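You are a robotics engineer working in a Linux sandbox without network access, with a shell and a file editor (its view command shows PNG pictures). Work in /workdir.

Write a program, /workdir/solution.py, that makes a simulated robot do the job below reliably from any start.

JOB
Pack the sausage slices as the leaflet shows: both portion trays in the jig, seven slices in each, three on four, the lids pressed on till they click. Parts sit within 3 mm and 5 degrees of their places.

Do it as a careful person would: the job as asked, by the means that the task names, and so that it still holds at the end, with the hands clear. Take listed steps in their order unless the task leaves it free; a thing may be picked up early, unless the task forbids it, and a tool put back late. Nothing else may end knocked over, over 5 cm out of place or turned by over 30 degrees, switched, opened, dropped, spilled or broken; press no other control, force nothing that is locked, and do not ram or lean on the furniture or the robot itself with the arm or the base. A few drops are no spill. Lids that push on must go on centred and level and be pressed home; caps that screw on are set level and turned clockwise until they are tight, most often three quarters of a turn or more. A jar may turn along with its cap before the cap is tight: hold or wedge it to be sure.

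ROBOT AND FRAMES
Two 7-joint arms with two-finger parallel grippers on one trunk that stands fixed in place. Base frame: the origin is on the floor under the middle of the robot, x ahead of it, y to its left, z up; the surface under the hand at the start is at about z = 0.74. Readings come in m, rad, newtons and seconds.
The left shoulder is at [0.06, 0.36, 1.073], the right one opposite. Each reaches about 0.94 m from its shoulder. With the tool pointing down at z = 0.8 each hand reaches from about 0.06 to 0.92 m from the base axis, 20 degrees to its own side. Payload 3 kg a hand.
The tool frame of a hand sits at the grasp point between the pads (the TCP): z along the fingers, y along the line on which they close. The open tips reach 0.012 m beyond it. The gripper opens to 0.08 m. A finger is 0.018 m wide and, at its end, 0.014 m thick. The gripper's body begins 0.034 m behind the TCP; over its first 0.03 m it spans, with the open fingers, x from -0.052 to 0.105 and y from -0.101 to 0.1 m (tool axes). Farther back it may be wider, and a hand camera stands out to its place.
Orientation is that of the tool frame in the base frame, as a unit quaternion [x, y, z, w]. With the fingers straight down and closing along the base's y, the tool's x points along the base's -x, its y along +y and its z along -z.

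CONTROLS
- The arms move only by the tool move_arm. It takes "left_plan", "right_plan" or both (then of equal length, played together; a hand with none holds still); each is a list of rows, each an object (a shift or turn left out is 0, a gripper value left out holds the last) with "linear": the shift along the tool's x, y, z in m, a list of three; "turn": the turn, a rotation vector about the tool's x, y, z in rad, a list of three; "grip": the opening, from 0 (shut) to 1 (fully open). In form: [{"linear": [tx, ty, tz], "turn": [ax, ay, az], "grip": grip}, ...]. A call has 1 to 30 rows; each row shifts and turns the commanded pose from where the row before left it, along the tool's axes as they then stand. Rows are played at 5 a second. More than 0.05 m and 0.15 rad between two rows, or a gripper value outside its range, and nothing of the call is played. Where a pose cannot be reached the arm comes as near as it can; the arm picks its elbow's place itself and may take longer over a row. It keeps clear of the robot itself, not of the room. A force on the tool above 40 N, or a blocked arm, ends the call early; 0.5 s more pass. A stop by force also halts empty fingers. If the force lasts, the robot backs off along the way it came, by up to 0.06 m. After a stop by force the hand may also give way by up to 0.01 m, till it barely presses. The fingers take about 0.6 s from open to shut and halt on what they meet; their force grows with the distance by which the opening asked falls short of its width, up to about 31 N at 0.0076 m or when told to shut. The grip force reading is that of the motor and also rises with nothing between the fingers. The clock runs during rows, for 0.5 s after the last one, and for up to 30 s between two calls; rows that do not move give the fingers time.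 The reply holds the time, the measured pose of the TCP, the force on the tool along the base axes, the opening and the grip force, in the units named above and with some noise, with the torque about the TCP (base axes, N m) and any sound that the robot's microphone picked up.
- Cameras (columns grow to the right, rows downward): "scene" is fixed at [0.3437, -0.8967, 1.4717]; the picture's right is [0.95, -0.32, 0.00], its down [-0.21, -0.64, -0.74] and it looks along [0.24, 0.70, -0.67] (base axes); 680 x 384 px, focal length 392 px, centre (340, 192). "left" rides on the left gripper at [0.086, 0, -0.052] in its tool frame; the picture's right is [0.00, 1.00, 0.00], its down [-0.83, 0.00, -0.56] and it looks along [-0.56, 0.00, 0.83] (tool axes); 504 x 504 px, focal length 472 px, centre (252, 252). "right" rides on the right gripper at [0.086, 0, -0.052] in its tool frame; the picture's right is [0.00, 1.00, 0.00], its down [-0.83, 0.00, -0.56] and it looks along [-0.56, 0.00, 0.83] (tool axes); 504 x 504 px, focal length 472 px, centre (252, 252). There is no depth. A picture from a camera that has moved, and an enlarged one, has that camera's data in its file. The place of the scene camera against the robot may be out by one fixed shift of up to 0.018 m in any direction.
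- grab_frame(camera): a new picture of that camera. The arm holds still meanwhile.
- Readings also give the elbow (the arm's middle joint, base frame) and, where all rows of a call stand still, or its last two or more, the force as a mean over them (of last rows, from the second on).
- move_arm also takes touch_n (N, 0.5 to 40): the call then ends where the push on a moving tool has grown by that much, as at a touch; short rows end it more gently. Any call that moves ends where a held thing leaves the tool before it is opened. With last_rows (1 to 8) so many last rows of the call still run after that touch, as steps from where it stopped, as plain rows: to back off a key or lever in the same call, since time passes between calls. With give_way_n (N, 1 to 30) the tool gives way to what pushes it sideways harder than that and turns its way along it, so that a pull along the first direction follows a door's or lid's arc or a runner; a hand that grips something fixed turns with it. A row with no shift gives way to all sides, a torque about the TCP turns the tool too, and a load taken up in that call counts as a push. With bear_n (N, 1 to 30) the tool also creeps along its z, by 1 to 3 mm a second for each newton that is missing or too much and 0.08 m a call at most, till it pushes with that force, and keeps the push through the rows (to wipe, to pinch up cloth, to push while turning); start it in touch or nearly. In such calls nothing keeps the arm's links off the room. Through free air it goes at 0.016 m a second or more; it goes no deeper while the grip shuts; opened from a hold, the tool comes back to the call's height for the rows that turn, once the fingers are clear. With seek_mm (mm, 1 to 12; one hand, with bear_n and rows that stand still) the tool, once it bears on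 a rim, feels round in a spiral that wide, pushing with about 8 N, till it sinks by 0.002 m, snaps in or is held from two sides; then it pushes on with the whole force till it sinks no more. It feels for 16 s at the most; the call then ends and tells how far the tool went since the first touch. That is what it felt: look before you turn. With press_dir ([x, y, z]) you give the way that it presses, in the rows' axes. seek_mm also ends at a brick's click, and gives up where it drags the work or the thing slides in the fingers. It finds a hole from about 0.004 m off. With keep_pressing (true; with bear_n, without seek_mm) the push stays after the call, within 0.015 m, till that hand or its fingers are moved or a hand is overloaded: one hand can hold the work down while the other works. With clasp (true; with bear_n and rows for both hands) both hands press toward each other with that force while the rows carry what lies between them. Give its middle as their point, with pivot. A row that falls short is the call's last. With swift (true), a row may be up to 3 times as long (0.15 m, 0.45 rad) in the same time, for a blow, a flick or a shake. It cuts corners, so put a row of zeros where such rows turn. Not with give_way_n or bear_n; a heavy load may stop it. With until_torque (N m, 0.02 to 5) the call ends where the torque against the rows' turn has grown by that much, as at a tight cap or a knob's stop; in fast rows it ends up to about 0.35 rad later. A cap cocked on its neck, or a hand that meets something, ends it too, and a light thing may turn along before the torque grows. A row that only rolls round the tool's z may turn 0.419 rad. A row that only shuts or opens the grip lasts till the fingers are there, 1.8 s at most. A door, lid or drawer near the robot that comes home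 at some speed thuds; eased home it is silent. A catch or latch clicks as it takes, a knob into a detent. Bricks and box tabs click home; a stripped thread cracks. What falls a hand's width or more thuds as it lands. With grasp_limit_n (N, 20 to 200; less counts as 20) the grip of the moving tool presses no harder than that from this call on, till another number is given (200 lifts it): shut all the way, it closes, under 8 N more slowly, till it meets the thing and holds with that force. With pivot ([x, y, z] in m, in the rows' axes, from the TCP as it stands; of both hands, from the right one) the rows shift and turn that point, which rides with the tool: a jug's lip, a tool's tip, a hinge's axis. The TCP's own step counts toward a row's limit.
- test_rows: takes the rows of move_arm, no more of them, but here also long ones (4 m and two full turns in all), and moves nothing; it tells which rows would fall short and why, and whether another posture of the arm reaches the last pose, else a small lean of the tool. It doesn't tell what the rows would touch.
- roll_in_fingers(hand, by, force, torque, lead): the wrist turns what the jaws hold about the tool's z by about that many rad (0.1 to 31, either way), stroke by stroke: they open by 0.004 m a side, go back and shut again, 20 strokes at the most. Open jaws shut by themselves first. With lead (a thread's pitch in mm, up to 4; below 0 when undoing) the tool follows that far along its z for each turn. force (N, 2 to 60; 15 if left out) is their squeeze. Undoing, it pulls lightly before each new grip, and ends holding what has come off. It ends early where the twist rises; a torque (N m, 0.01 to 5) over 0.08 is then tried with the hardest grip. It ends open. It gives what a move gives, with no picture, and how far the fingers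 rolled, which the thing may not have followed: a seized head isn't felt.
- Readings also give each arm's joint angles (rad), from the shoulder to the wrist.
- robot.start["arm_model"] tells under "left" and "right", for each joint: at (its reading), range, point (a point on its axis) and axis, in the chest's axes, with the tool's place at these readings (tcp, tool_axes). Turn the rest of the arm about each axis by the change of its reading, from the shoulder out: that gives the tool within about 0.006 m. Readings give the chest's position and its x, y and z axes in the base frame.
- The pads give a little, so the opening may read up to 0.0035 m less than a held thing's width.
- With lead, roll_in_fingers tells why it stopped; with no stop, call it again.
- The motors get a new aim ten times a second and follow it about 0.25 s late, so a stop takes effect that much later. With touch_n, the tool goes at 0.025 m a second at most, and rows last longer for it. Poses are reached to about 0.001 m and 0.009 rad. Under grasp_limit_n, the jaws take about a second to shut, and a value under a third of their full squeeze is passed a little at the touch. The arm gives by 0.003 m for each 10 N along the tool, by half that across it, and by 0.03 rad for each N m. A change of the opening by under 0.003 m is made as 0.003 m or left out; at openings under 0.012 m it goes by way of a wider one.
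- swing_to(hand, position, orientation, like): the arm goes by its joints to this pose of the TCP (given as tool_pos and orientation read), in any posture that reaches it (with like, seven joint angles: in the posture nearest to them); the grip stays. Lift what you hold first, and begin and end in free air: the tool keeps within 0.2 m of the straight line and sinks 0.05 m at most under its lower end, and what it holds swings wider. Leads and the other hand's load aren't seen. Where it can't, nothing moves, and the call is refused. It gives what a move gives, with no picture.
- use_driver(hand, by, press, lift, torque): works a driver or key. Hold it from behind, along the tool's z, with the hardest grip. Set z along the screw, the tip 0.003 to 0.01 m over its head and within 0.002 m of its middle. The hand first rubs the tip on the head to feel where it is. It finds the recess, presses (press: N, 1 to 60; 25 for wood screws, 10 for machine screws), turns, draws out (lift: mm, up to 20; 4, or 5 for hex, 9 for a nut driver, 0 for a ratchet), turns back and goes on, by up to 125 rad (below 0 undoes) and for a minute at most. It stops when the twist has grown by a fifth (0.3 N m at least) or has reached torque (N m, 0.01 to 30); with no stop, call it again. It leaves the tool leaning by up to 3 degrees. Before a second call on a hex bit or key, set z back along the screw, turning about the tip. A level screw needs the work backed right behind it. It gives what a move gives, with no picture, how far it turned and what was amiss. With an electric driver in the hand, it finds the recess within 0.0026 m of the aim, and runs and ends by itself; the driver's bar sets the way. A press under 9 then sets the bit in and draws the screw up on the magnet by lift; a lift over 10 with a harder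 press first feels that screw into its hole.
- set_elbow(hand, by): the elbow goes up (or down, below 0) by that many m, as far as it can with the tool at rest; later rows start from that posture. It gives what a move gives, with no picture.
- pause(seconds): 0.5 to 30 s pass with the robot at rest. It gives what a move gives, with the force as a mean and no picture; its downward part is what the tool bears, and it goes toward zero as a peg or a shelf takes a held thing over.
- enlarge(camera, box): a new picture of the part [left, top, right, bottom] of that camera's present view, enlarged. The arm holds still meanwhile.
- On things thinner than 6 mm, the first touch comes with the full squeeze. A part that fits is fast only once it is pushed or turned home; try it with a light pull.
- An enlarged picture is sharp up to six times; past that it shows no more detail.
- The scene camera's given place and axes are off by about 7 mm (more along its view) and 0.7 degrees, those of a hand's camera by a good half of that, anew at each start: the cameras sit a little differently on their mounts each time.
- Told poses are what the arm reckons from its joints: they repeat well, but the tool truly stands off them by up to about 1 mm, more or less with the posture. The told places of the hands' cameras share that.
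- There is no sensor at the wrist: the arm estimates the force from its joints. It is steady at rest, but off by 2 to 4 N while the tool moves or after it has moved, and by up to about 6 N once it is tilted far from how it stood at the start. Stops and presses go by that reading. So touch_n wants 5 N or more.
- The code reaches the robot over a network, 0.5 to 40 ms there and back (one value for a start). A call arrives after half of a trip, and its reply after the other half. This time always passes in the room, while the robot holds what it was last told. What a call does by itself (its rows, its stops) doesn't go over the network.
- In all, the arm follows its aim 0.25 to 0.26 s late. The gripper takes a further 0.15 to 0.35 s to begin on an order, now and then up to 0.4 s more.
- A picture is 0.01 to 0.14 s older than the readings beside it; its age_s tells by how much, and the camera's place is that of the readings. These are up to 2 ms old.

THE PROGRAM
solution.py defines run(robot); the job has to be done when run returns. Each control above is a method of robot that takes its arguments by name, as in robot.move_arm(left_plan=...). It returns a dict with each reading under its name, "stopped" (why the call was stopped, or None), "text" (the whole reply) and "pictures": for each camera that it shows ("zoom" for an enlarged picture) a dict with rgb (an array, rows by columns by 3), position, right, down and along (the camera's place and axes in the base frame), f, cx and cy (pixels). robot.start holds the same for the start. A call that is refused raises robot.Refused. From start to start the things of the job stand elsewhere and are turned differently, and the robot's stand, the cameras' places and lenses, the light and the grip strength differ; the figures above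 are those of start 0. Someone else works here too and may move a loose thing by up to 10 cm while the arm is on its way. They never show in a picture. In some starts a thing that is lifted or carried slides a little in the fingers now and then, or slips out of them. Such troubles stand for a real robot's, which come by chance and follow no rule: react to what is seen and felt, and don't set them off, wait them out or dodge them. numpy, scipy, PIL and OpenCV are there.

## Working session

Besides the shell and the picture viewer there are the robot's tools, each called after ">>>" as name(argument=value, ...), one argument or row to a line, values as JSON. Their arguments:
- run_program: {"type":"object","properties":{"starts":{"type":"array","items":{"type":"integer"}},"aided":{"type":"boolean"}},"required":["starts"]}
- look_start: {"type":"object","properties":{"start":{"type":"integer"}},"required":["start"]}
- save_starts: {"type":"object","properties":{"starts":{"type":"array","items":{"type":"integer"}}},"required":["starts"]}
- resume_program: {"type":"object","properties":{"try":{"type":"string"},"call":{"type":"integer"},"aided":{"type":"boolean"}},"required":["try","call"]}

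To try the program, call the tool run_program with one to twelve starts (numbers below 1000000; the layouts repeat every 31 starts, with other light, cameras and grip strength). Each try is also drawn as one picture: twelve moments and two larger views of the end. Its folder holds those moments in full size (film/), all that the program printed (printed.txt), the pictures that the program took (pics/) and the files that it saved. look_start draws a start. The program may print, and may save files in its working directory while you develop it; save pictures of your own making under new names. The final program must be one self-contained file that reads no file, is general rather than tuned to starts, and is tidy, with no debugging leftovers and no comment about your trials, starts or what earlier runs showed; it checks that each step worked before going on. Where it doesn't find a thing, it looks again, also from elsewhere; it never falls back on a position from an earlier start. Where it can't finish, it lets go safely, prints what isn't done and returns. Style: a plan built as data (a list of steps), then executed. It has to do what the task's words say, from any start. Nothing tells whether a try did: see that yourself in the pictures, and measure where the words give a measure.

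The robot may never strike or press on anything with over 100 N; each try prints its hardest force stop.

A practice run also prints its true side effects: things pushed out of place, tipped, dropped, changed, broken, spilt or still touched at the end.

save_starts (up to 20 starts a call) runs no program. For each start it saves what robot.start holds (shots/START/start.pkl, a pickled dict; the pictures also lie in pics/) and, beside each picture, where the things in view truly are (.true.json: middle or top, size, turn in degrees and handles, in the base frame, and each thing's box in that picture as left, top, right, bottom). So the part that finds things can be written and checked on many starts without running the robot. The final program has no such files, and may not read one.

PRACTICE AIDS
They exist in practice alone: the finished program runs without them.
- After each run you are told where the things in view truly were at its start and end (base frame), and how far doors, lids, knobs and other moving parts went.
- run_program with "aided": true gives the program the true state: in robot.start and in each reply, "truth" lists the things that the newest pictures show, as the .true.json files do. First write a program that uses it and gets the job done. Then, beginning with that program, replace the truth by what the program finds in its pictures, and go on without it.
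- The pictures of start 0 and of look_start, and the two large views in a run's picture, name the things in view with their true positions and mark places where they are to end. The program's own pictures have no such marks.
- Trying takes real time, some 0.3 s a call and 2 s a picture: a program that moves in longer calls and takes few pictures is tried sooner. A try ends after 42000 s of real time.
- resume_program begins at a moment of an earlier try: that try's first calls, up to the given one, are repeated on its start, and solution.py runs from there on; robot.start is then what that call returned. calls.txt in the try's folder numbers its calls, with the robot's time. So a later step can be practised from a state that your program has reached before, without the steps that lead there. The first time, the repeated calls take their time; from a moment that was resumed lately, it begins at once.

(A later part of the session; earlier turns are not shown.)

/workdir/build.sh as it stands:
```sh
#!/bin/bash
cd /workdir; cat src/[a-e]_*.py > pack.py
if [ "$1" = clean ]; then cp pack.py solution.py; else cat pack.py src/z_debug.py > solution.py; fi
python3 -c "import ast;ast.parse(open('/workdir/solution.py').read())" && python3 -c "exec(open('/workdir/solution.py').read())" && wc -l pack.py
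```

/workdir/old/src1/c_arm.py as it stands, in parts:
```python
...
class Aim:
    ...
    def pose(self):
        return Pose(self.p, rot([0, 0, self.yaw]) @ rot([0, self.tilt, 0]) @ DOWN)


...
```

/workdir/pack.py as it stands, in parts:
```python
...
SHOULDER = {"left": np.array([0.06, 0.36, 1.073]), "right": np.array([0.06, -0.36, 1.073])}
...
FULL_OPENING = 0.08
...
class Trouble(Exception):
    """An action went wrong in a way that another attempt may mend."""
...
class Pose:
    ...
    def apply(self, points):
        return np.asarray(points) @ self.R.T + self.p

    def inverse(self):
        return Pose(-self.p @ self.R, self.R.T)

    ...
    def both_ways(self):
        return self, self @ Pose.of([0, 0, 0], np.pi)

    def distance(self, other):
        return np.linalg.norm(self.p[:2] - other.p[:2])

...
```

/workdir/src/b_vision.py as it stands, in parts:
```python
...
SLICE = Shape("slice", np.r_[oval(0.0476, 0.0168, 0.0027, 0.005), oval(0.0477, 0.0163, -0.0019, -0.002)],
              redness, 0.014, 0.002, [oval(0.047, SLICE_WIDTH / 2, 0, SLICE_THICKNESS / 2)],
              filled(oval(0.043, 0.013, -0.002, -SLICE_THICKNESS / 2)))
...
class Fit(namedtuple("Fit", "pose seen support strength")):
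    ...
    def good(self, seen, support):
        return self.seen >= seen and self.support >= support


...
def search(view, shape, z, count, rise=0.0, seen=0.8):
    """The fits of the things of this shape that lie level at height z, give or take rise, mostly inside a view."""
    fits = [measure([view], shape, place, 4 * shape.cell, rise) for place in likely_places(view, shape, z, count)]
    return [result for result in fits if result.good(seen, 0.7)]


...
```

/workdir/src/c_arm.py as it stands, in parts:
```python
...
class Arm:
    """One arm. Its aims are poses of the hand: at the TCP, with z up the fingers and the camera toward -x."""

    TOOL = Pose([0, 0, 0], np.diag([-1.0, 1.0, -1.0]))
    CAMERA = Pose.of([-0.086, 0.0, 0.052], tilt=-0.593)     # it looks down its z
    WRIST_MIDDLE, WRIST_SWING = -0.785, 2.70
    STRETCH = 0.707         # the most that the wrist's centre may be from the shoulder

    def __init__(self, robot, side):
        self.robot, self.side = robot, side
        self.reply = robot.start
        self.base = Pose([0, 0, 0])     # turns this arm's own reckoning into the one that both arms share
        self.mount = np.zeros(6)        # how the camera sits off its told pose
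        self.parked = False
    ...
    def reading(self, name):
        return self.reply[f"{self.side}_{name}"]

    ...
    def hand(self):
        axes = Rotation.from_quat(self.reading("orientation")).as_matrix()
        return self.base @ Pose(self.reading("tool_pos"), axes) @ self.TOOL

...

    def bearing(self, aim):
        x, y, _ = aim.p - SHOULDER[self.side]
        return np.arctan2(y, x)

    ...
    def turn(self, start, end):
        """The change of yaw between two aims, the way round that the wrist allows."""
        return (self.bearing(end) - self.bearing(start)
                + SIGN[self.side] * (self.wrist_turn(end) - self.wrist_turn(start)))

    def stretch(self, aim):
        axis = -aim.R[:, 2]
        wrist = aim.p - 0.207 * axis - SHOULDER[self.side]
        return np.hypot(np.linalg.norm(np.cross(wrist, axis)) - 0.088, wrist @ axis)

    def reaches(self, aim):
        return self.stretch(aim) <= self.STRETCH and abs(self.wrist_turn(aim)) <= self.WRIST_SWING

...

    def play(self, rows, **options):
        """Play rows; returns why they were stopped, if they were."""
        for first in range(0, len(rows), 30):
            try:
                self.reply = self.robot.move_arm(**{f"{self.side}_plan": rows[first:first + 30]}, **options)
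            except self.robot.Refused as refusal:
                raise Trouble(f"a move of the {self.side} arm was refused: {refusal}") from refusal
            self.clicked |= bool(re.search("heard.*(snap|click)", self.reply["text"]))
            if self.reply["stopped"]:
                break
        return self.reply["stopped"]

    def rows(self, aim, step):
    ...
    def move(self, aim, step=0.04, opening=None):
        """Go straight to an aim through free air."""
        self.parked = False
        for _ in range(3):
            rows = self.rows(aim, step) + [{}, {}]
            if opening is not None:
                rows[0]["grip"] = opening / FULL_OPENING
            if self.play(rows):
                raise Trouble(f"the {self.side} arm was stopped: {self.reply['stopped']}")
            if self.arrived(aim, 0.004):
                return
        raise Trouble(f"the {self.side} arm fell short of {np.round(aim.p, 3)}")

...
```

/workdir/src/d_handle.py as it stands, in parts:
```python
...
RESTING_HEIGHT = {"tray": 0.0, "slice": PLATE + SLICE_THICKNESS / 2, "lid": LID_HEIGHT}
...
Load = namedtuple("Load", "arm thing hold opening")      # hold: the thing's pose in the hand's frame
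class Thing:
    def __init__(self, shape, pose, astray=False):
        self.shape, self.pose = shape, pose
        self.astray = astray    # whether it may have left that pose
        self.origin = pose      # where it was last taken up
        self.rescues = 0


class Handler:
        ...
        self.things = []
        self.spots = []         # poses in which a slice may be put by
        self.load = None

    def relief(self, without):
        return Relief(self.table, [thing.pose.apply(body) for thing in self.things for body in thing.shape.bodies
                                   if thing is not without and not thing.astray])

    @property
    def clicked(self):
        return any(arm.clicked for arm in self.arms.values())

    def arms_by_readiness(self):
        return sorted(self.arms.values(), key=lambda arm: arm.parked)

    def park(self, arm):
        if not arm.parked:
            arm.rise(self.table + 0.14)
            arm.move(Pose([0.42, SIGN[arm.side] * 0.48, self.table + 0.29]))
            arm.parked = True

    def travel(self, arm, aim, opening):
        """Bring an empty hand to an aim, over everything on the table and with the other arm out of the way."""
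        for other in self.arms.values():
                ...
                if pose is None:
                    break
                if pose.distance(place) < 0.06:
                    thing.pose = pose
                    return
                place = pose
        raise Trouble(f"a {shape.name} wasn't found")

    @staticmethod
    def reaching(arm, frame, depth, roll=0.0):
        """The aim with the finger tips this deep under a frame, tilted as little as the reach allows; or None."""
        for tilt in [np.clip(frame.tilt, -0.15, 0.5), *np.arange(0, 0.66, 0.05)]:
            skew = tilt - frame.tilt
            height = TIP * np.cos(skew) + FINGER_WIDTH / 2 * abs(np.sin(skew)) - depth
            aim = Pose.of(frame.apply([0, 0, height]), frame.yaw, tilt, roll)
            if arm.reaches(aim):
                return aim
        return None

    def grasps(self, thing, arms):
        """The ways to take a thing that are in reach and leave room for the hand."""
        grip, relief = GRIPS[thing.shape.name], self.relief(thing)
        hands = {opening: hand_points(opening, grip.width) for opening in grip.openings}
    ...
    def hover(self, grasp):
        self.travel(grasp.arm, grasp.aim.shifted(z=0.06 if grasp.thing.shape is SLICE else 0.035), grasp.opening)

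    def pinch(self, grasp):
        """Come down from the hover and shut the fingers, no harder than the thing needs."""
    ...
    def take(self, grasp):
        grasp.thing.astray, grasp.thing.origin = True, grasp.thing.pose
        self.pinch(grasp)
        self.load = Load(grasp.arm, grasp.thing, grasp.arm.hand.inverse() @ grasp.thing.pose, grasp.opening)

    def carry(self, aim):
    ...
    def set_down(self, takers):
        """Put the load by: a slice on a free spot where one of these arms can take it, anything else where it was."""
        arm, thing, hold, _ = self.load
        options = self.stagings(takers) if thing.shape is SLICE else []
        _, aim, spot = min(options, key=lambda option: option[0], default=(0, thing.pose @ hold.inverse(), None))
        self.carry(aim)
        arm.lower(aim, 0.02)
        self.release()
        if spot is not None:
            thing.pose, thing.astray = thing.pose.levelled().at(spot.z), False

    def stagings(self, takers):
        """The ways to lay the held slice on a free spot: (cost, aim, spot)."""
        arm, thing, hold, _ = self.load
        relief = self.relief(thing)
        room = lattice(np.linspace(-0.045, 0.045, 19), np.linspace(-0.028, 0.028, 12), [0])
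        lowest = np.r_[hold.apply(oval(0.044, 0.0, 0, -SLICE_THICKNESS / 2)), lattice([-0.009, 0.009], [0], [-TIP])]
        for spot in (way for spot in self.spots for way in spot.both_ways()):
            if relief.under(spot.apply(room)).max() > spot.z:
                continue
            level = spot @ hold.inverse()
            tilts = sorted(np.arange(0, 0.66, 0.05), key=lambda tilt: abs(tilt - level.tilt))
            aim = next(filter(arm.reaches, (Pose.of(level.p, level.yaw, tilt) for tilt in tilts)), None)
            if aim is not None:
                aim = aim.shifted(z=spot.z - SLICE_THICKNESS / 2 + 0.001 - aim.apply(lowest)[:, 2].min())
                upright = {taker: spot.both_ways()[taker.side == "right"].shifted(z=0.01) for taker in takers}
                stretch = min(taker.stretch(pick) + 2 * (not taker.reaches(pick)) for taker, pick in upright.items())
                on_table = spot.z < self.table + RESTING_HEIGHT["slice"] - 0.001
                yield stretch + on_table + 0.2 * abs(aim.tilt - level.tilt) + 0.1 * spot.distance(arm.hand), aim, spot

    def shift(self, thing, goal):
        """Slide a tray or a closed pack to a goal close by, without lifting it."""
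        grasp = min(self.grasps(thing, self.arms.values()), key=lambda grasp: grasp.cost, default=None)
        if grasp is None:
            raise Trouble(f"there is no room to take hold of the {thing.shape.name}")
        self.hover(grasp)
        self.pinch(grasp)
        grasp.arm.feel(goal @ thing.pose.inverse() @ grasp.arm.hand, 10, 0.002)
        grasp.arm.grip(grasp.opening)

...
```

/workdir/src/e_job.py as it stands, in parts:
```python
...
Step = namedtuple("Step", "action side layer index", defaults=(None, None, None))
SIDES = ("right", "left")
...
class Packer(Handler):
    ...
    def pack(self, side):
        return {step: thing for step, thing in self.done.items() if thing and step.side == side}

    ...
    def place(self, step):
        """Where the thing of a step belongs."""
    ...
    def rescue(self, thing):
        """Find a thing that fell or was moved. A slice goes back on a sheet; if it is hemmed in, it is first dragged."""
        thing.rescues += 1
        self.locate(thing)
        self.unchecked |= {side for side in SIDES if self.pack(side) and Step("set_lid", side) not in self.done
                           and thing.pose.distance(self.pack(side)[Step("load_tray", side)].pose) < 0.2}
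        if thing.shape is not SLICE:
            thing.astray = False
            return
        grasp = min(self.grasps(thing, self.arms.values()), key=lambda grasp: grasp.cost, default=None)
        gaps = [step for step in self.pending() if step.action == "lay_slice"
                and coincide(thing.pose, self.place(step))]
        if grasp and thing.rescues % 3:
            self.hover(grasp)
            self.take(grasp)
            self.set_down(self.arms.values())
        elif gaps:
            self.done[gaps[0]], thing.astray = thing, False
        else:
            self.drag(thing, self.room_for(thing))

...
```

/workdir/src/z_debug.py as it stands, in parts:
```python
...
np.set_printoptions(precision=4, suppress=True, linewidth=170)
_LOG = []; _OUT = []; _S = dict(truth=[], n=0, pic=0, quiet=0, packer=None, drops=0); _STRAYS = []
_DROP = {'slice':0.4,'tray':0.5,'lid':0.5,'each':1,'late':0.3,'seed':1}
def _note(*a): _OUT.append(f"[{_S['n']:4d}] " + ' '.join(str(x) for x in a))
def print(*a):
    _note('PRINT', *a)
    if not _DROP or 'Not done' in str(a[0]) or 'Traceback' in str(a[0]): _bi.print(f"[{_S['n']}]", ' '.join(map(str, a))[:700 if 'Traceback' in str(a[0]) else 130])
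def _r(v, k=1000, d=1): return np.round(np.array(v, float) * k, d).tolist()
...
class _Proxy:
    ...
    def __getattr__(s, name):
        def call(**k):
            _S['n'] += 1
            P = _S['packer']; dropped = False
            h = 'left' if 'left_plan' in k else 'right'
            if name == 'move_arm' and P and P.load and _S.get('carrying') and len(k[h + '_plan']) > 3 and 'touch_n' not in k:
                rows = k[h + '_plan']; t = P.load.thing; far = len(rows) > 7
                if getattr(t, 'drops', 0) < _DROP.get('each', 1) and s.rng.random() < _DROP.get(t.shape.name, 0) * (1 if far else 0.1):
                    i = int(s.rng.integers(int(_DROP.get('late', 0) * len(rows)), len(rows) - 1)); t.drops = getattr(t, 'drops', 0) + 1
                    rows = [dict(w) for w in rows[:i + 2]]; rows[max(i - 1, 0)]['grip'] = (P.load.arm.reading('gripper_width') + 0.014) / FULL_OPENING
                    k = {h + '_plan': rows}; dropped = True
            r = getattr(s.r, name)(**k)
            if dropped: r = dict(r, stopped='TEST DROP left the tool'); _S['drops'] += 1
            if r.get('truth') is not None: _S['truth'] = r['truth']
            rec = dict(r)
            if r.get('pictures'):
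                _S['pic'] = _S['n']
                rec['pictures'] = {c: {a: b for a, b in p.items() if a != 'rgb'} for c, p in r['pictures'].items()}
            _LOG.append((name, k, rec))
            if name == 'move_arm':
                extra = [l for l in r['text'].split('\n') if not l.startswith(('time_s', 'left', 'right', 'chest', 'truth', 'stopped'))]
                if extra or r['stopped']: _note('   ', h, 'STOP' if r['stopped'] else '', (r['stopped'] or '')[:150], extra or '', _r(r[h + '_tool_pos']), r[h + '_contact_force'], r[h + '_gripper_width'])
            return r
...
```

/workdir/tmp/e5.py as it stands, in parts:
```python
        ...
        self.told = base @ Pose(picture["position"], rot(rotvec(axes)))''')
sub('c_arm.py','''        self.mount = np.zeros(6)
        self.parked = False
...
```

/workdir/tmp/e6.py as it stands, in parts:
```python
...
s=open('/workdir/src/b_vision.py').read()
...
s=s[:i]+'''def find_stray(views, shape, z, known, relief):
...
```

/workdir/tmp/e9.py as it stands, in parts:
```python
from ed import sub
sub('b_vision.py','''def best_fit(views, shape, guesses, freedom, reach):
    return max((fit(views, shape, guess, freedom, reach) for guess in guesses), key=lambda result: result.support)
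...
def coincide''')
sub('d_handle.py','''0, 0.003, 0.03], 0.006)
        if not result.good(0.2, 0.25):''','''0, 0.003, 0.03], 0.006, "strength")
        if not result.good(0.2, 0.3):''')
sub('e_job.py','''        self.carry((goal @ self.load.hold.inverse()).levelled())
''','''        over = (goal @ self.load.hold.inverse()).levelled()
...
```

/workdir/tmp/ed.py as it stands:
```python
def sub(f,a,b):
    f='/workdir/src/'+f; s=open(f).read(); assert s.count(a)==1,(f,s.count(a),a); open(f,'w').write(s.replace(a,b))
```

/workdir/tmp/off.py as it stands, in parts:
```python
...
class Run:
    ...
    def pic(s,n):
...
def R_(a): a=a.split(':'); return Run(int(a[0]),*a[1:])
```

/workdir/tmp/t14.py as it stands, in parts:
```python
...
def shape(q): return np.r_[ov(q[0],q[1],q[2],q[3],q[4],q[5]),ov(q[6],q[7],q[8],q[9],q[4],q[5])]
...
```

```bash
cd /workdir/tmp && python3 - <<'E'
from ed import sub
sub('c_arm.py','''    def bearing(self, aim):''','''    @property
    def elbow_up(self):
        """Whether the elbow is over the line from the shoulder to the wrist, and hasn't swung aside."""
        points = np.array([self.hand.apply([0, 0, self.WRIST]), self.reading("elbow")])
        normal = np.cross(*(points - SHOULDER[self.side]))
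        return abs(normal[2]) < 0.35 * np.linalg.norm(normal)

    def bearing(self, aim):''')
sub('c_arm.py','''    WRIST_MIDDLE, WRIST_SWING''','''    WRIST = 0.207           # from the TCP to the wrist's centre
    WRIST_MIDDLE, WRIST_SWING''')
sub('c_arm.py','aim.p - 0.207 * axis','aim.p - self.WRIST * axis')
sub('c_arm.py','''    def play(self, rows, **options):
        """Play rows; returns why they were stopped, if they were."""
        for first in range(0, len(rows), 30):
            try:
                self.reply = self.robot.move_arm(**{f"{self.side}_plan": rows[first:first + 30]}, **options)
            except self.robot.Refused as refusal:
                raise Trouble(f"a move of the {self.side} arm was refused: {refusal}") from refusal
            self.clicked |= bool(re.search("heard.*(snap|click)", self.reply["text"]))
            if self.reply["stopped"]:
                break
        return self.reply["stopped"]
''','''    def call(self, control, **arguments):
        try:
            self.reply = control(**arguments)
        except self.robot.Refused as refusal:
            raise Trouble(f"a move of the {self.side} arm was refused: {refusal}") from refusal
        self.clicked |= bool(re.search("heard.*(snap|click)", self.reply["text"]))

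    def play(self, rows, **options):
        """Play rows; returns why they were stopped, if they were."""
        for first in range(0, len(rows), 30):
            self.call(self.robot.move_arm, **{f"{self.side}_plan": rows[first:first + 30]}, **options)
            if self.reply["stopped"]:
                break
        return self.reply["stopped"]
''')
sub('c_arm.py','''        """Go straight to an aim through free air."""
        self.parked = False
        for _ in range(3):
            rows = self.rows(aim, step) + [{}, {}]
            if opening is not None:
                rows[0]["grip"] = opening / FULL_OPENING
            if self.play(rows):
''','''        """Go straight to an aim through free air: in short legs while the elbow is aside and could meet the room."""
        self.parked = False
        for leg in range(6):
            rows = self.rows(aim, step)
            if leg < 3 and self.hand.distance(aim) > 0.08 and not self.elbow_up:
                self.call(self.robot.set_elbow, hand=self.side, by=0.2)
                rows = self.rows(aim, step)[:None if self.elbow_up else 4]
            if opening is not None:
                rows[0]["grip"] = opening / FULL_OPENING
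            if self.play(rows + [{}, {}]):
''')
sub('b_vision.py','result.good(seen, 0.7)','result.good(seen, 0.6)')
sub('d_handle.py','''        self.origin = pose      # where it was last taken up
''','''        self.origin = pose      # where it was last taken up
        self.berth = None       # where it was first taken up
''')
sub('d_handle.py','''        grasp.thing.astray, grasp.thing.origin = True, grasp.thing.pose
        self.pinch(grasp)
        self.load = Load(grasp.arm, grasp.thing, grasp.arm.hand.inverse() @ grasp.thing.pose, grasp.opening)
''','''        thing = grasp.thing
        thing.astray, thing.origin, thing.berth = True, thing.pose, thing.berth or thing.pose
        self.pinch(grasp)
        self.load = Load(grasp.arm, thing, grasp.arm.hand.inverse() @ thing.pose, grasp.opening)
''')
sub('d_handle.py','''        """Put the load by: a slice on a free spot where one of these arms can take it, anything else where it was."""
        arm, thing, hold, _ = self.load
        options = self.stagings(takers) if thing.shape is SLICE else []
''','''        """Put the load by: a slice on a free spot where one of these arms can take it, anything else on its berth."""
        arm, thing, hold, _ = self.load
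        options = self.stagings(takers) if thing.shape is SLICE else self.berthings(arm, thing, hold)
''')
sub('d_handle.py','''    def stagings(self, takers):''','''    @staticmethod
    def berthings(arm, thing, hold):
        """The ways to put a thing back on its berth: (cost, aim, None)."""
        aims = [way @ hold.inverse() for way in (thing.berth or thing.pose).both_ways()]
        return [(abs(arm.turn(arm.hand, aim)), aim, None) for aim in aims if arm.reaches(aim)]

    def stagings(self, takers):''')
sub('e_job.py','''        self.unchecked |= {side for side in SIDES if self.pack(side) and Step("set_lid", side) not in self.done
                           and thing.pose.distance(self.pack(side)[Step("load_tray", side)].pose) < 0.2}
        if thing.shape is not SLICE:
            thing.astray = False
            return
''','''        near = {side for side in SIDES if self.pack(side) and Step("set_lid", side) not in self.done
                and thing.pose.distance(self.seats[side]) < 0.2}
        self.unchecked |= near
        if thing.shape is SLICE:
            self.rescue_slice(thing)
        elif near and thing.pose.z > self.table + RESTING_HEIGHT[thing.shape.name] + 0.008:
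            self.uncover(thing)
        else:
            thing.astray = False

    def uncover(self, thing):
        """Take a tray or a lid off an open pack and back to its berth."""
        grasps = [grasp for grasp in self.grasps(thing, self.arms.values())
                  if self.berthings(grasp.arm, thing, grasp.aim.inverse() @ thing.pose)]
        if not grasps:
            raise Trouble(f"there is no way to take a {thing.shape.name} off the pack")
        self.put_by(min(grasps, key=lambda grasp: grasp.cost))

    def put_by(self, grasp):
        self.hover(grasp)
        self.take(grasp)
        self.set_down(self.arms.values())

    def rescue_slice(self, thing):
        """A slice goes back on a sheet. If it is hemmed in, it is first dragged free, unless it lies in a place."""
''')
sub('e_job.py','''"""Find a thing that fell or was moved. A slice goes back on a sheet; if it is hemmed in, it is first dragged."""''','''"""Find a thing that fell or was moved, and get it out of the way of the packs."""''')
sub('e_job.py','''            self.hover(grasp)
            self.take(grasp)
            self.set_down(self.arms.values())
        elif gaps:''','''            self.put_by(grasp)
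        elif gaps:''')
sub('z_debug.py','''if not l.startswith(('time_s', 'left', 'right', 'chest', 'truth', 'stopped'))]''','''if not l.startswith(('time_s', 'left', 'right', 'chest', 'truth', 'stopped')) and l not in _S.setdefault('said', set())]
                _S['said'] |= {l for l in extra if 'hardest' in l}''')
sub('z_debug.py','''            if name == 'move_arm':
                extra''','''            if name == 'set_elbow': _note('    elbow', k['hand'], _r(r[k['hand'] + '_elbow'], d=0), r['stopped'] or '')
            if name == 'move_arm':
                extra''')
sub('z_debug.py',"_DROP = {'slice':0.4,'tray':0.5,'lid':0.5,'each':1,'late':0.3,'seed':1}","_DROP = {'slice':0.25,'tray':0.6,'lid':0.8,'each':1,'late':0.6,'seed':2}")
E
cd /workdir && ./build.sh; nproc; free -g | head -2
```

```text
1285 pack.py
2
               total        used        free      shared  buff/cache   available
Mem:               3           0           3           0           0           3
```

>>> run_program(
  starts=[5,6,7,8],
  aided=true,
)

```text
start 5: the program ran to its end; ended at 3 s after 1 calls; force stops 0; side effects: none; picture: runs/023_start5/film.png
truly, at the start (base frame, m): portion tray middle [0.564, 0.244, 0.756], turned -50.0 degrees; frozen sausage slice middle [0.822, 0.386, 0.749], turned -2.0 degrees; frozen sausage slice middle [0.816, 0.325, 0.749], turned 176.0 degrees; frozen sausage slice middle [0.824, 0.264, 0.749], turned 3.0 degrees; frozen sausage slice middle [0.823, 0.203, 0.749], turned -178.0 degrees; frozen sausage slice middle [0.821, 0.142, 0.749], turned 4.0 degrees; frozen sausage slice middle [0.825, 0.081, 0.749], turned 176.0 degrees; frozen sausage slice middle [0.825, 0.02, 0.749], turned -4.0 degrees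; portion tray middle [0.581, -0.31, 0.756], turned 6.0 degrees; frozen sausage slice middle [0.821, -0.078, 0.749], turned 4.0 degrees; frozen sausage slice middle [0.817, -0.139, 0.749], turned -176.0 degrees; frozen sausage slice middle [0.818, -0.2, 0.749], turned -1.0 degrees; frozen sausage slice middle [0.826, -0.261, 0.749], turned 179.0 degrees; frozen sausage slice middle [0.821, -0.322, 0.749], turned -4.0 degrees; frozen sausage slice middle [0.825, -0.383, 0.749], turned -180.0 degrees; frozen sausage slice middle [0.819, -0.444, 0.749], turned 2.0 degrees
truly, at the end (base frame, m): portion tray middle [0.564, 0.244, 0.756], turned -50.0 degrees; frozen sausage slice middle [0.822, 0.386, 0.749], turned -2.0 degrees; frozen sausage slice middle [0.816, 0.325, 0.749], turned 176.0 degrees; frozen sausage slice middle [0.824, 0.264, 0.749], turned 3.0 degrees; frozen sausage slice middle [0.823, 0.203, 0.749], turned -178.0 degrees; frozen sausage slice middle [0.821, 0.142, 0.749], turned 4.0 degrees; frozen sausage slice middle [0.825, 0.081, 0.749], turned 176.0 degrees; frozen sausage slice middle [0.825, 0.02, 0.749], turned -4.0 degrees; portion tray middle [0.581, -0.31, 0.756], turned 6.0 degrees; frozen sausage slice middle [0.821, -0.078, 0.749], turned 4.0 degrees; frozen sausage slice middle [0.817, -0.139, 0.749], turned -176.0 degrees; frozen sausage slice middle [0.818, -0.2, 0.749], turned -1.0 degrees; frozen sausage slice middle [0.826, -0.261, 0.749], turned 179.0 degrees; frozen sausage slice middle [0.821, -0.322, 0.749], turned -4.0 degrees; frozen sausage slice middle [0.825, -0.383, 0.749], turned -180.0 degrees; frozen sausage slice middle [0.819, -0.444, 0.749], turned 2.0 degrees
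[1] 42, SIGN[arm.side] * 0.48, self.table + 0.29]))
    ~~~~~~~~^^^^^^^^^^^^^^^^^^^^^^^^^^^^^^^^^^^^^^^^^^^^^^^^^^^^^^^^
  File "solution.py", line 554, in move
    if self.play(rows + [{}, {}]):
       ~~~~~~~~~^^^^^^^^^^^^^^^^^
  File "solution.py", line 522, in play
    self.call(self.robot.move_arm, **{f"{self.side}_plan": rows[first:first + 30]}, **options)
    ~~~~~~~~~^^^^^^^^^^^^^^^^^^^^^^^^^^^^^^^^^^^^^^^^^^^^^^^^^^^^^^^^^^^^^^^^^^^^^^^^^^^^^^^^^
  File "solution.py", line 514, in call
    self.reply = control(**arguments)
                 ~~~~~~~^^^^^^^^^^^^^
  File "solution.py", line 1336, in call
    _S['said'] |= {l for l in extra if 'hardest' in l}
    ~~^^^^^^^^
KeyError: 'said'

start 6: the program ran to its end; ended at 3 s after 1 calls; force stops 0; side effects: none; picture: runs/023_start6/film.png
truly, at the start (base frame, m): portion tray middle [0.438, 0.068, 0.756], turned -72.0 degrees; frozen sausage slice middle [0.784, 0.302, 0.749], turned -4.0 degrees; frozen sausage slice middle [0.776, 0.241, 0.749], turned 174.0 degrees; frozen sausage slice middle [0.782, 0.18, 0.749], turned 1.0 degrees; frozen sausage slice middle [0.779, 0.119, 0.749], turned 180.0 degrees; frozen sausage slice middle [0.775, 0.058, 0.749], turned 2.0 degrees; frozen sausage slice middle [0.778, -0.003, 0.749], turned 174.0 degrees; frozen sausage slice middle [0.775, -0.064, 0.749], turned -6.0 degrees; portion tray middle [0.569, -0.353, 0.756], turned -88.0 degrees; frozen sausage slice middle [0.767, -0.206, 0.749], turned 3.0 degrees; frozen sausage slice middle [0.763, -0.267, 0.749], turned -177.0 degrees; frozen sausage slice middle [0.763, -0.328, 0.749], turned -1.0 degrees; frozen sausage slice middle [0.77, -0.389, 0.749], turned 179.0 degrees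; frozen sausage slice middle [0.765, -0.45, 0.749], turned -4.0 degrees; frozen sausage slice middle [0.768, -0.511, 0.749], turned 180.0 degrees; frozen sausage slice middle [0.761, -0.572, 0.749], turned 2.0 degrees
truly, at the end (base frame, m): portion tray middle [0.438, 0.068, 0.756], turned -72.0 degrees; frozen sausage slice middle [0.784, 0.302, 0.749], turned -4.0 degrees; frozen sausage slice middle [0.776, 0.241, 0.749], turned 174.0 degrees; frozen sausage slice middle [0.782, 0.18, 0.749], turned 1.0 degrees; frozen sausage slice middle [0.779, 0.119, 0.749], turned 180.0 degrees; frozen sausage slice middle [0.775, 0.058, 0.749], turned 2.0 degrees; frozen sausage slice middle [0.778, -0.003, 0.749], turned 174.0 degrees; frozen sausage slice middle [0.775, -0.064, 0.749], turned -6.0 degrees; portion tray middle [0.569, -0.353, 0.756], turned -88.0 degrees; frozen sausage slice middle [0.767, -0.206, 0.749], turned 3.0 degrees; frozen sausage slice middle [0.763, -0.267, 0.749], turned -177.0 degrees; frozen sausage slice middle [0.763, -0.328, 0.749], turned -1.0 degrees; frozen sausage slice middle [0.77, -0.389, 0.749], turned 179.0 degrees; frozen sausage slice middle [0.765, -0.45, 0.749], turned -4.0 degrees; frozen sausage slice middle [0.768, -0.511, 0.749], turned 180.0 degrees; frozen sausage slice middle [0.761, -0.572, 0.749], turned 2.0 degrees
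[1] 42, SIGN[arm.side] * 0.48, self.table + 0.29]))
    ~~~~~~~~^^^^^^^^^^^^^^^^^^^^^^^^^^^^^^^^^^^^^^^^^^^^^^^^^^^^^^^^
  File "solution.py", line 554, in move
    if self.play(rows + [{}, {}]):
       ~~~~~~~~~^^^^^^^^^^^^^^^^^
  File "solution.py", line 522, in play
    self.call(self.robot.move_arm, **{f"{self.side}_plan": rows[first:first + 30]}, **options)
    ~~~~~~~~~^^^^^^^^^^^^^^^^^^^^^^^^^^^^^^^^^^^^^^^^^^^^^^^^^^^^^^^^^^^^^^^^^^^^^^^^^^^^^^^^^
  File "solution.py", line 514, in call
    self.reply = control(**arguments)
                 ~~~~~~~^^^^^^^^^^^^^
  File "solution.py", line 1336, in call
    _S['said'] |= {l for l in extra if 'hardest' in l}
    ~~^^^^^^^^
KeyError: 'said'

start 7: the program ran to its end; ended at 3 s after 1 calls; force stops 0; side effects: none; picture: runs/023_start7/film.png
truly, at the start (base frame, m): portion tray middle [0.572, 0.116, 0.756], turned 99.0 degrees; frozen sausage slice middle [0.789, 0.295, 0.749], turned 4.0 degrees; frozen sausage slice middle [0.79, 0.234, 0.749], turned -178.0 degrees; frozen sausage slice middle [0.805, 0.174, 0.749], turned 10.0 degrees; frozen sausage slice middle [0.81, 0.113, 0.749], turned -172.0 degrees; frozen sausage slice middle [0.815, 0.052, 0.749], turned 10.0 degrees; frozen sausage slice middle [0.826, -0.008, 0.749], turned -178.0 degrees; frozen sausage slice middle [0.832, -0.068, 0.749], turned 3.0 degrees; portion tray middle [0.611, -0.386, 0.756], turned -87.0 degrees; frozen sausage slice middle [0.824, -0.194, 0.749], turned 4.0 degrees; frozen sausage slice middle [0.821, -0.255, 0.749], turned -176.0 degrees; frozen sausage slice middle [0.823, -0.316, 0.749], turned 0.0 degrees; frozen sausage slice middle [0.831, -0.377, 0.749], turned 180.0 degrees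; frozen sausage slice middle [0.827, -0.438, 0.749], turned -3.0 degrees; frozen sausage slice middle [0.831, -0.499, 0.749], turned -179.0 degrees; frozen sausage slice middle [0.826, -0.56, 0.749], turned 3.0 degrees
truly, at the end (base frame, m): portion tray middle [0.572, 0.116, 0.756], turned 99.0 degrees; frozen sausage slice middle [0.789, 0.295, 0.749], turned 4.0 degrees; frozen sausage slice middle [0.79, 0.234, 0.749], turned -178.0 degrees; frozen sausage slice middle [0.805, 0.174, 0.749], turned 10.0 degrees; frozen sausage slice middle [0.81, 0.113, 0.749], turned -172.0 degrees; frozen sausage slice middle [0.815, 0.052, 0.749], turned 10.0 degrees; frozen sausage slice middle [0.826, -0.008, 0.749], turned -178.0 degrees; frozen sausage slice middle [0.832, -0.068, 0.749], turned 3.0 degrees; portion tray middle [0.611, -0.386, 0.756], turned -87.0 degrees; frozen sausage slice middle [0.824, -0.194, 0.749], turned 4.0 degrees; frozen sausage slice middle [0.821, -0.255, 0.749], turned -176.0 degrees; frozen sausage slice middle [0.823, -0.316, 0.749], turned 0.0 degrees; frozen sausage slice middle [0.831, -0.377, 0.749], turned 180.0 degrees; frozen sausage slice middle [0.827, -0.438, 0.749], turned -3.0 degrees; frozen sausage slice middle [0.831, -0.499, 0.749], turned -179.0 degrees; frozen sausage slice middle [0.826, -0.56, 0.749], turned 3.0 degrees
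[1] 42, SIGN[arm.side] * 0.48, self.table + 0.29]))
    ~~~~~~~~^^^^^^^^^^^^^^^^^^^^^^^^^^^^^^^^^^^^^^^^^^^^^^^^^^^^^^^^
  File "solution.py", line 554, in move
    if self.play(rows + [{}, {}]):
       ~~~~~~~~~^^^^^^^^^^^^^^^^^
  File "solution.py", line 522, in play
    self.call(self.robot.move_arm, **{f"{self.side}_plan": rows[first:first + 30]}, **options)
    ~~~~~~~~~^^^^^^^^^^^^^^^^^^^^^^^^^^^^^^^^^^^^^^^^^^^^^^^^^^^^^^^^^^^^^^^^^^^^^^^^^^^^^^^^^
  File "solution.py", line 514, in call
    self.reply = control(**arguments)
                 ~~~~~~~^^^^^^^^^^^^^
  File "solution.py", line 1336, in call
    _S['said'] |= {l for l in extra if 'hardest' in l}
    ~~^^^^^^^^
KeyError: 'said'

start 8: the program ran to its end; ended at 3 s after 1 calls; force stops 0; side effects: none; picture: runs/023_start8/film.png
truly, at the start (base frame, m): portion tray middle [0.593, 0.128, 0.756], turned -98.0 degrees; frozen sausage slice middle [0.786, 0.3, 0.749], turned -4.0 degrees; frozen sausage slice middle [0.778, 0.239, 0.749], turned 174.0 degrees; frozen sausage slice middle [0.784, 0.178, 0.749], turned 1.0 degrees; frozen sausage slice middle [0.78, 0.117, 0.749], turned -180.0 degrees; frozen sausage slice middle [0.777, 0.056, 0.749], turned 2.0 degrees; frozen sausage slice middle [0.779, -0.005, 0.749], turned 174.0 degrees; frozen sausage slice middle [0.777, -0.066, 0.749], turned -6.0 degrees; portion tray middle [0.494, -0.379, 0.756], turned -85.0 degrees; frozen sausage slice middle [0.769, -0.197, 0.749], turned -3.0 degrees; frozen sausage slice middle [0.759, -0.257, 0.749], turned 177.0 degrees; frozen sausage slice middle [0.753, -0.318, 0.749], turned -7.0 degrees; frozen sausage slice middle [0.754, -0.38, 0.749], turned 173.0 degrees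; frozen sausage slice middle [0.743, -0.44, 0.749], turned -10.0 degrees; frozen sausage slice middle [0.74, -0.501, 0.749], turned 174.0 degrees; frozen sausage slice middle [0.727, -0.561, 0.749], turned -4.0 degrees
truly, at the end (base frame, m): portion tray middle [0.593, 0.128, 0.756], turned -98.0 degrees; frozen sausage slice middle [0.786, 0.3, 0.749], turned -4.0 degrees; frozen sausage slice middle [0.778, 0.239, 0.749], turned 174.0 degrees; frozen sausage slice middle [0.784, 0.178, 0.749], turned 1.0 degrees; frozen sausage slice middle [0.78, 0.117, 0.749], turned -180.0 degrees; frozen sausage slice middle [0.777, 0.056, 0.749], turned 2.0 degrees; frozen sausage slice middle [0.779, -0.005, 0.749], turned 174.0 degrees; frozen sausage slice middle [0.777, -0.066, 0.749], turned -6.0 degrees; portion tray middle [0.494, -0.379, 0.756], turned -85.0 degrees; frozen sausage slice middle [0.769, -0.197, 0.749], turned -3.0 degrees; frozen sausage slice middle [0.759, -0.257, 0.749], turned 177.0 degrees; frozen sausage slice middle [0.753, -0.318, 0.749], turned -7.0 degrees; frozen sausage slice middle [0.754, -0.38, 0.749], turned 173.0 degrees; frozen sausage slice middle [0.743, -0.44, 0.749], turned -10.0 degrees; frozen sausage slice middle [0.74, -0.501, 0.749], turned 174.0 degrees; frozen sausage slice middle [0.727, -0.561, 0.749], turned -4.0 degrees
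[1] 42, SIGN[arm.side] * 0.48, self.table + 0.29]))
    ~~~~~~~~^^^^^^^^^^^^^^^^^^^^^^^^^^^^^^^^^^^^^^^^^^^^^^^^^^^^^^^^
  File "solution.py", line 554, in move
    if self.play(rows + [{}, {}]):
       ~~~~~~~~~^^^^^^^^^^^^^^^^^
  File "solution.py", line 522, in play
    self.call(self.robot.move_arm, **{f"{self.side}_plan": rows[first:first + 30]}, **options)
    ~~~~~~~~~^^^^^^^^^^^^^^^^^^^^^^^^^^^^^^^^^^^^^^^^^^^^^^^^^^^^^^^^^^^^^^^^^^^^^^^^^^^^^^^^^
  File "solution.py", line 514, in call
    self.reply = control(**arguments)
                 ~~~~~~~^^^^^^^^^^^^^
  File "solution.py", line 1336, in call
    _S['said'] |= {l for l in extra if 'hardest' in l}
    ~~^^^^^^^^
KeyError: 'said'
```

```bash
cd /workdir/tmp && python3 - <<'E'
from ed import sub
sub('z_debug.py',"l not in _S.setdefault('said', set())]","l not in _S['said']]")
sub('z_debug.py',"packer=None, drops=0)","packer=None, drops=0, said=set())")
E
cat > smoke.py <<'E'
# replays the replies of an earlier run to solution.py, as a check for plain errors
import sys,os
from off import R_
r=R_(sys.argv[1]); N=int(sys.argv[2])
os.makedirs('/tmp/smoke',exist_ok=True); os.chdir('/tmp/smoke')
class Done(BaseException): pass
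class Rob:
    start=r.start; i=0; last=r.start
    class Refused(Exception): pass
    def __getattr__(s,name):
        def call(**k):
            while s.i<len(r.log) and r.log[s.i][0]=='set_elbow' and name!='set_elbow': s.i+=1
            if s.i>=min(N,len(r.log)): print('replayed',s.i); raise Done
            nm,kk,rep=r.log[s.i]
            if name=='set_elbow' and nm!=name: return s.last
            if nm!=name or (nm=='move_arm' and ('left_plan' in k)!=('left_plan' in kk)): print('diverged at',s.i+1,name,nm); raise Done
            s.i+=1; rep=dict(rep)
            if nm=='grab_frame': rep['pictures']={k['camera']:r.pic(s.i)}
            else: s.last=rep
            return rep
        return call
G={}; exec(open('/workdir/solution.py').read(),G)
try: G['run'](Rob())
except Done: pass
E
cd /workdir && ./build.sh && cd tmp && time python3 smoke.py 21:6 150; tail -5 /tmp/smoke/notes.txt | cut -c1-150
```

```text
1285 pack.py
diverged at 120 move_arm grab_frame
[ 114] rescue tray
[ 118]     left STOP stopped in row 11 (left hand): the force on the tool changed by as much as was asked; the commanded pose now lies on the row's li
[ 118] PRINT load_tray left: the left arm was stopped: stopped in row 11 (left hand): the force on the tool changed by as much as was asked; the comma
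[ 118] rescue tray
[ 121] real 19 s drops 1
real	0m20.189s
user	0m18.593s
sys	0m0.305s
```

>>> run_program(
  starts=[5,6,7,8],
  aided=true,
)

```text
start 5: the program ran to its end; ended at 1460 s after 847 calls; force stops 0; side effects: none; picture: runs/024_start5/film.png
truly, at the start (base frame, m): portion tray middle [0.564, 0.244, 0.756], turned -50.0 degrees; frozen sausage slice middle [0.822, 0.386, 0.749], turned -2.0 degrees; frozen sausage slice middle [0.816, 0.325, 0.749], turned 176.0 degrees; frozen sausage slice middle [0.824, 0.264, 0.749], turned 3.0 degrees; frozen sausage slice middle [0.823, 0.203, 0.749], turned -178.0 degrees; frozen sausage slice middle [0.821, 0.142, 0.749], turned 4.0 degrees; frozen sausage slice middle [0.825, 0.081, 0.749], turned 176.0 degrees; frozen sausage slice middle [0.825, 0.02, 0.749], turned -4.0 degrees; portion tray middle [0.581, -0.31, 0.756], turned 6.0 degrees; frozen sausage slice middle [0.821, -0.078, 0.749], turned 4.0 degrees; frozen sausage slice middle [0.817, -0.139, 0.749], turned -176.0 degrees; frozen sausage slice middle [0.818, -0.2, 0.749], turned -1.0 degrees; frozen sausage slice middle [0.826, -0.261, 0.749], turned 179.0 degrees; frozen sausage slice middle [0.821, -0.322, 0.749], turned -4.0 degrees; frozen sausage slice middle [0.825, -0.383, 0.749], turned -180.0 degrees; frozen sausage slice middle [0.819, -0.444, 0.749], turned 2.0 degrees
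truly, at the end (base frame, m): portion tray middle [0.631, 0.048, 0.76], turned -90.0 degrees; frozen sausage slice middle [0.591, -0.106, 0.764], turned -90.0 degrees; frozen sausage slice middle [0.574, -0.105, 0.753], turned -90.0 degrees; frozen sausage slice middle [0.689, -0.107, 0.753], turned -91.0 degrees; frozen sausage slice middle [0.612, -0.106, 0.753], turned -90.0 degrees; frozen sausage slice middle [0.669, -0.107, 0.764], turned -91.0 degrees; frozen sausage slice middle [0.593, 0.047, 0.764], turned -89.0 degrees; frozen sausage slice middle [0.63, 0.048, 0.764], turned -89.0 degrees; portion tray middle [0.63, -0.105, 0.76], turned 90.0 degrees; frozen sausage slice middle [0.669, 0.049, 0.764], turned -89.0 degrees; frozen sausage slice middle [0.63, -0.105, 0.764], turned -90.0 degrees; frozen sausage slice middle [0.612, 0.048, 0.753], turned -90.0 degrees; frozen sausage slice middle [0.688, 0.047, 0.753], turned -90.0 degrees; frozen sausage slice middle [0.649, -0.107, 0.753], turned -90.0 degrees; frozen sausage slice middle [0.573, 0.048, 0.753], turned -88.0 degrees; frozen sausage slice middle [0.65, 0.048, 0.753], turned -89.0 degrees

start 6: the program ran to its end; ended at 618 s after 357 calls; force stops 0; side effects: none; picture: runs/024_start6/film.png
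truly, at the start (base frame, m): portion tray middle [0.438, 0.068, 0.756], turned -72.0 degrees; frozen sausage slice middle [0.784, 0.302, 0.749], turned -4.0 degrees; frozen sausage slice middle [0.776, 0.241, 0.749], turned 174.0 degrees; frozen sausage slice middle [0.782, 0.18, 0.749], turned 1.0 degrees; frozen sausage slice middle [0.779, 0.119, 0.749], turned 180.0 degrees; frozen sausage slice middle [0.775, 0.058, 0.749], turned 2.0 degrees; frozen sausage slice middle [0.778, -0.003, 0.749], turned 174.0 degrees; frozen sausage slice middle [0.775, -0.064, 0.749], turned -6.0 degrees; portion tray middle [0.569, -0.353, 0.756], turned -88.0 degrees; frozen sausage slice middle [0.767, -0.206, 0.749], turned 3.0 degrees; frozen sausage slice middle [0.763, -0.267, 0.749], turned -177.0 degrees; frozen sausage slice middle [0.763, -0.328, 0.749], turned -1.0 degrees; frozen sausage slice middle [0.77, -0.389, 0.749], turned 179.0 degrees; frozen sausage slice middle [0.765, -0.45, 0.749], turned -4.0 degrees; frozen sausage slice middle [0.768, -0.511, 0.749], turned 180.0 degrees; frozen sausage slice middle [0.761, -0.572, 0.749], turned 2.0 degrees
truly, at the end (base frame, m): portion tray middle [0.58, -0.052, 0.76], turned -90.0 degrees; frozen sausage slice middle [0.784, 0.302, 0.749], turned -4.0 degrees; frozen sausage slice middle [0.776, 0.241, 0.749], turned 174.0 degrees; frozen sausage slice middle [0.782, 0.18, 0.749], turned 1.0 degrees; frozen sausage slice middle [0.779, 0.119, 0.749], turned 180.0 degrees; frozen sausage slice middle [0.775, 0.058, 0.749], turned 2.0 degrees; frozen sausage slice middle [0.778, -0.003, 0.749], turned 174.0 degrees; frozen sausage slice middle [0.775, -0.064, 0.749], turned -6.0 degrees; portion tray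 middle [0.575, -0.205, 0.767], turned -90.0 degrees; frozen sausage slice middle [0.767, -0.206, 0.749], turned 3.0 degrees; frozen sausage slice middle [0.557, -0.204, 0.761], turned -91.0 degrees; frozen sausage slice middle [0.77, -0.389, 0.749], turned 179.0 degrees; frozen sausage slice middle [0.765, -0.45, 0.749], turned -4.0 degrees; frozen sausage slice middle [0.768, -0.511, 0.749], turned 180.0 degrees; frozen sausage slice middle [0.761, -0.572, 0.749], turned 2.0 degrees; tray lid middle [0.492, -0.56, 0.751], turned -59.0 degrees
[357] Not done: lay_slice right 0 -1.5; lay_slice right 0 1.5; lay_slice right 0 0.5; lay_slice left 0 -1.5; lay_slice left 0 1.5; lay_s

start 7: the program ran to its end; ended at 1579 s after 878 calls; force stops 0; side effects: none; picture: runs/024_start7/film.png
truly, at the start (base frame, m): portion tray middle [0.572, 0.116, 0.756], turned 99.0 degrees; frozen sausage slice middle [0.789, 0.295, 0.749], turned 4.0 degrees; frozen sausage slice middle [0.79, 0.234, 0.749], turned -178.0 degrees; frozen sausage slice middle [0.805, 0.174, 0.749], turned 10.0 degrees; frozen sausage slice middle [0.81, 0.113, 0.749], turned -172.0 degrees; frozen sausage slice middle [0.815, 0.052, 0.749], turned 10.0 degrees; frozen sausage slice middle [0.826, -0.008, 0.749], turned -178.0 degrees; frozen sausage slice middle [0.832, -0.068, 0.749], turned 3.0 degrees; portion tray middle [0.611, -0.386, 0.756], turned -87.0 degrees; frozen sausage slice middle [0.824, -0.194, 0.749], turned 4.0 degrees; frozen sausage slice middle [0.821, -0.255, 0.749], turned -176.0 degrees; frozen sausage slice middle [0.823, -0.316, 0.749], turned 0.0 degrees; frozen sausage slice middle [0.831, -0.377, 0.749], turned 180.0 degrees; frozen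 sausage slice middle [0.827, -0.438, 0.749], turned -3.0 degrees; frozen sausage slice middle [0.831, -0.499, 0.749], turned -179.0 degrees; frozen sausage slice middle [0.826, -0.56, 0.749], turned 3.0 degrees
truly, at the end (base frame, m): portion tray middle [0.631, -0.053, 0.76], turned 90.0 degrees; frozen sausage slice middle [0.631, -0.205, 0.764], turned -90.0 degrees; frozen sausage slice middle [0.688, -0.052, 0.753], turned -90.0 degrees; frozen sausage slice middle [0.612, -0.053, 0.753], turned -91.0 degrees; frozen sausage slice middle [0.593, -0.204, 0.764], turned -90.0 degrees; frozen sausage slice middle [0.593, -0.052, 0.764], turned -91.0 degrees; frozen sausage slice middle [0.669, -0.052, 0.764], turned -91.0 degrees; frozen sausage slice middle [0.631, -0.053, 0.764], turned -90.0 degrees; portion tray middle [0.631, -0.204, 0.76], turned -90.0 degrees; frozen sausage slice middle [0.65, -0.052, 0.753], turned -91.0 degrees; frozen sausage slice middle [0.689, -0.205, 0.753], turned -90.0 degrees; frozen sausage slice middle [0.575, -0.205, 0.753], turned -89.0 degrees; frozen sausage slice middle [0.612, -0.205, 0.753], turned -90.0 degrees; frozen sausage slice middle [0.65, -0.203, 0.753], turned -90.0 degrees; frozen sausage slice middle [0.575, -0.052, 0.753], turned -89.0 degrees; frozen sausage slice middle [0.669, -0.204, 0.764], turned -90.0 degrees

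start 8: the program ran to its end; ended at 1481 s after 876 calls; force stops 0; side effects: none; picture: runs/024_start8/film.png
truly, at the start (base frame, m): portion tray middle [0.593, 0.128, 0.756], turned -98.0 degrees; frozen sausage slice middle [0.786, 0.3, 0.749], turned -4.0 degrees; frozen sausage slice middle [0.778, 0.239, 0.749], turned 174.0 degrees; frozen sausage slice middle [0.784, 0.178, 0.749], turned 1.0 degrees; frozen sausage slice middle [0.78, 0.117, 0.749], turned -180.0 degrees; frozen sausage slice middle [0.777, 0.056, 0.749], turned 2.0 degrees; frozen sausage slice middle [0.779, -0.005, 0.749], turned 174.0 degrees; frozen sausage slice middle [0.777, -0.066, 0.749], turned -6.0 degrees; portion tray middle [0.494, -0.379, 0.756], turned -85.0 degrees; frozen sausage slice middle [0.769, -0.197, 0.749], turned -3.0 degrees; frozen sausage slice middle [0.759, -0.257, 0.749], turned 177.0 degrees; frozen sausage slice middle [0.753, -0.318, 0.749], turned -7.0 degrees; frozen sausage slice middle [0.754, -0.38, 0.749], turned 173.0 degrees; frozen sausage slice middle [0.743, -0.44, 0.749], turned -10.0 degrees; frozen sausage slice middle [0.74, -0.501, 0.749], turned 174.0 degrees; frozen sausage slice middle [0.727, -0.561, 0.749], turned -4.0 degrees
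truly, at the end (base frame, m): portion tray middle [0.581, -0.052, 0.76], turned -90.0 degrees; frozen sausage slice middle [0.619, -0.053, 0.764], turned -90.0 degrees; frozen sausage slice middle [0.638, -0.052, 0.753], turned -90.0 degrees; frozen sausage slice middle [0.562, -0.053, 0.753], turned -90.0 degrees; frozen sausage slice middle [0.601, -0.053, 0.753], turned -90.0 degrees; frozen sausage slice middle [0.542, -0.053, 0.764], turned -90.0 degrees; frozen sausage slice middle [0.581, -0.052, 0.764], turned -89.0 degrees; frozen sausage slice middle [0.619, -0.205, 0.764], turned -91.0 degrees; portion tray middle [0.581, -0.205, 0.76], turned -90.0 degrees; frozen sausage slice middle [0.542, -0.204, 0.764], turned -90.0 degrees; frozen sausage slice middle [0.524, -0.053, 0.753], turned -89.0 degrees; frozen sausage slice middle [0.6, -0.205, 0.753], turned -91.0 degrees; frozen sausage slice middle [0.638, -0.205, 0.753], turned -89.0 degrees; frozen sausage slice middle [0.523, -0.204, 0.753], turned -89.0 degrees; frozen sausage slice middle [0.561, -0.205, 0.753], turned -90.0 degrees; frozen sausage slice middle [0.581, -0.205, 0.764], turned -90.0 degrees
```

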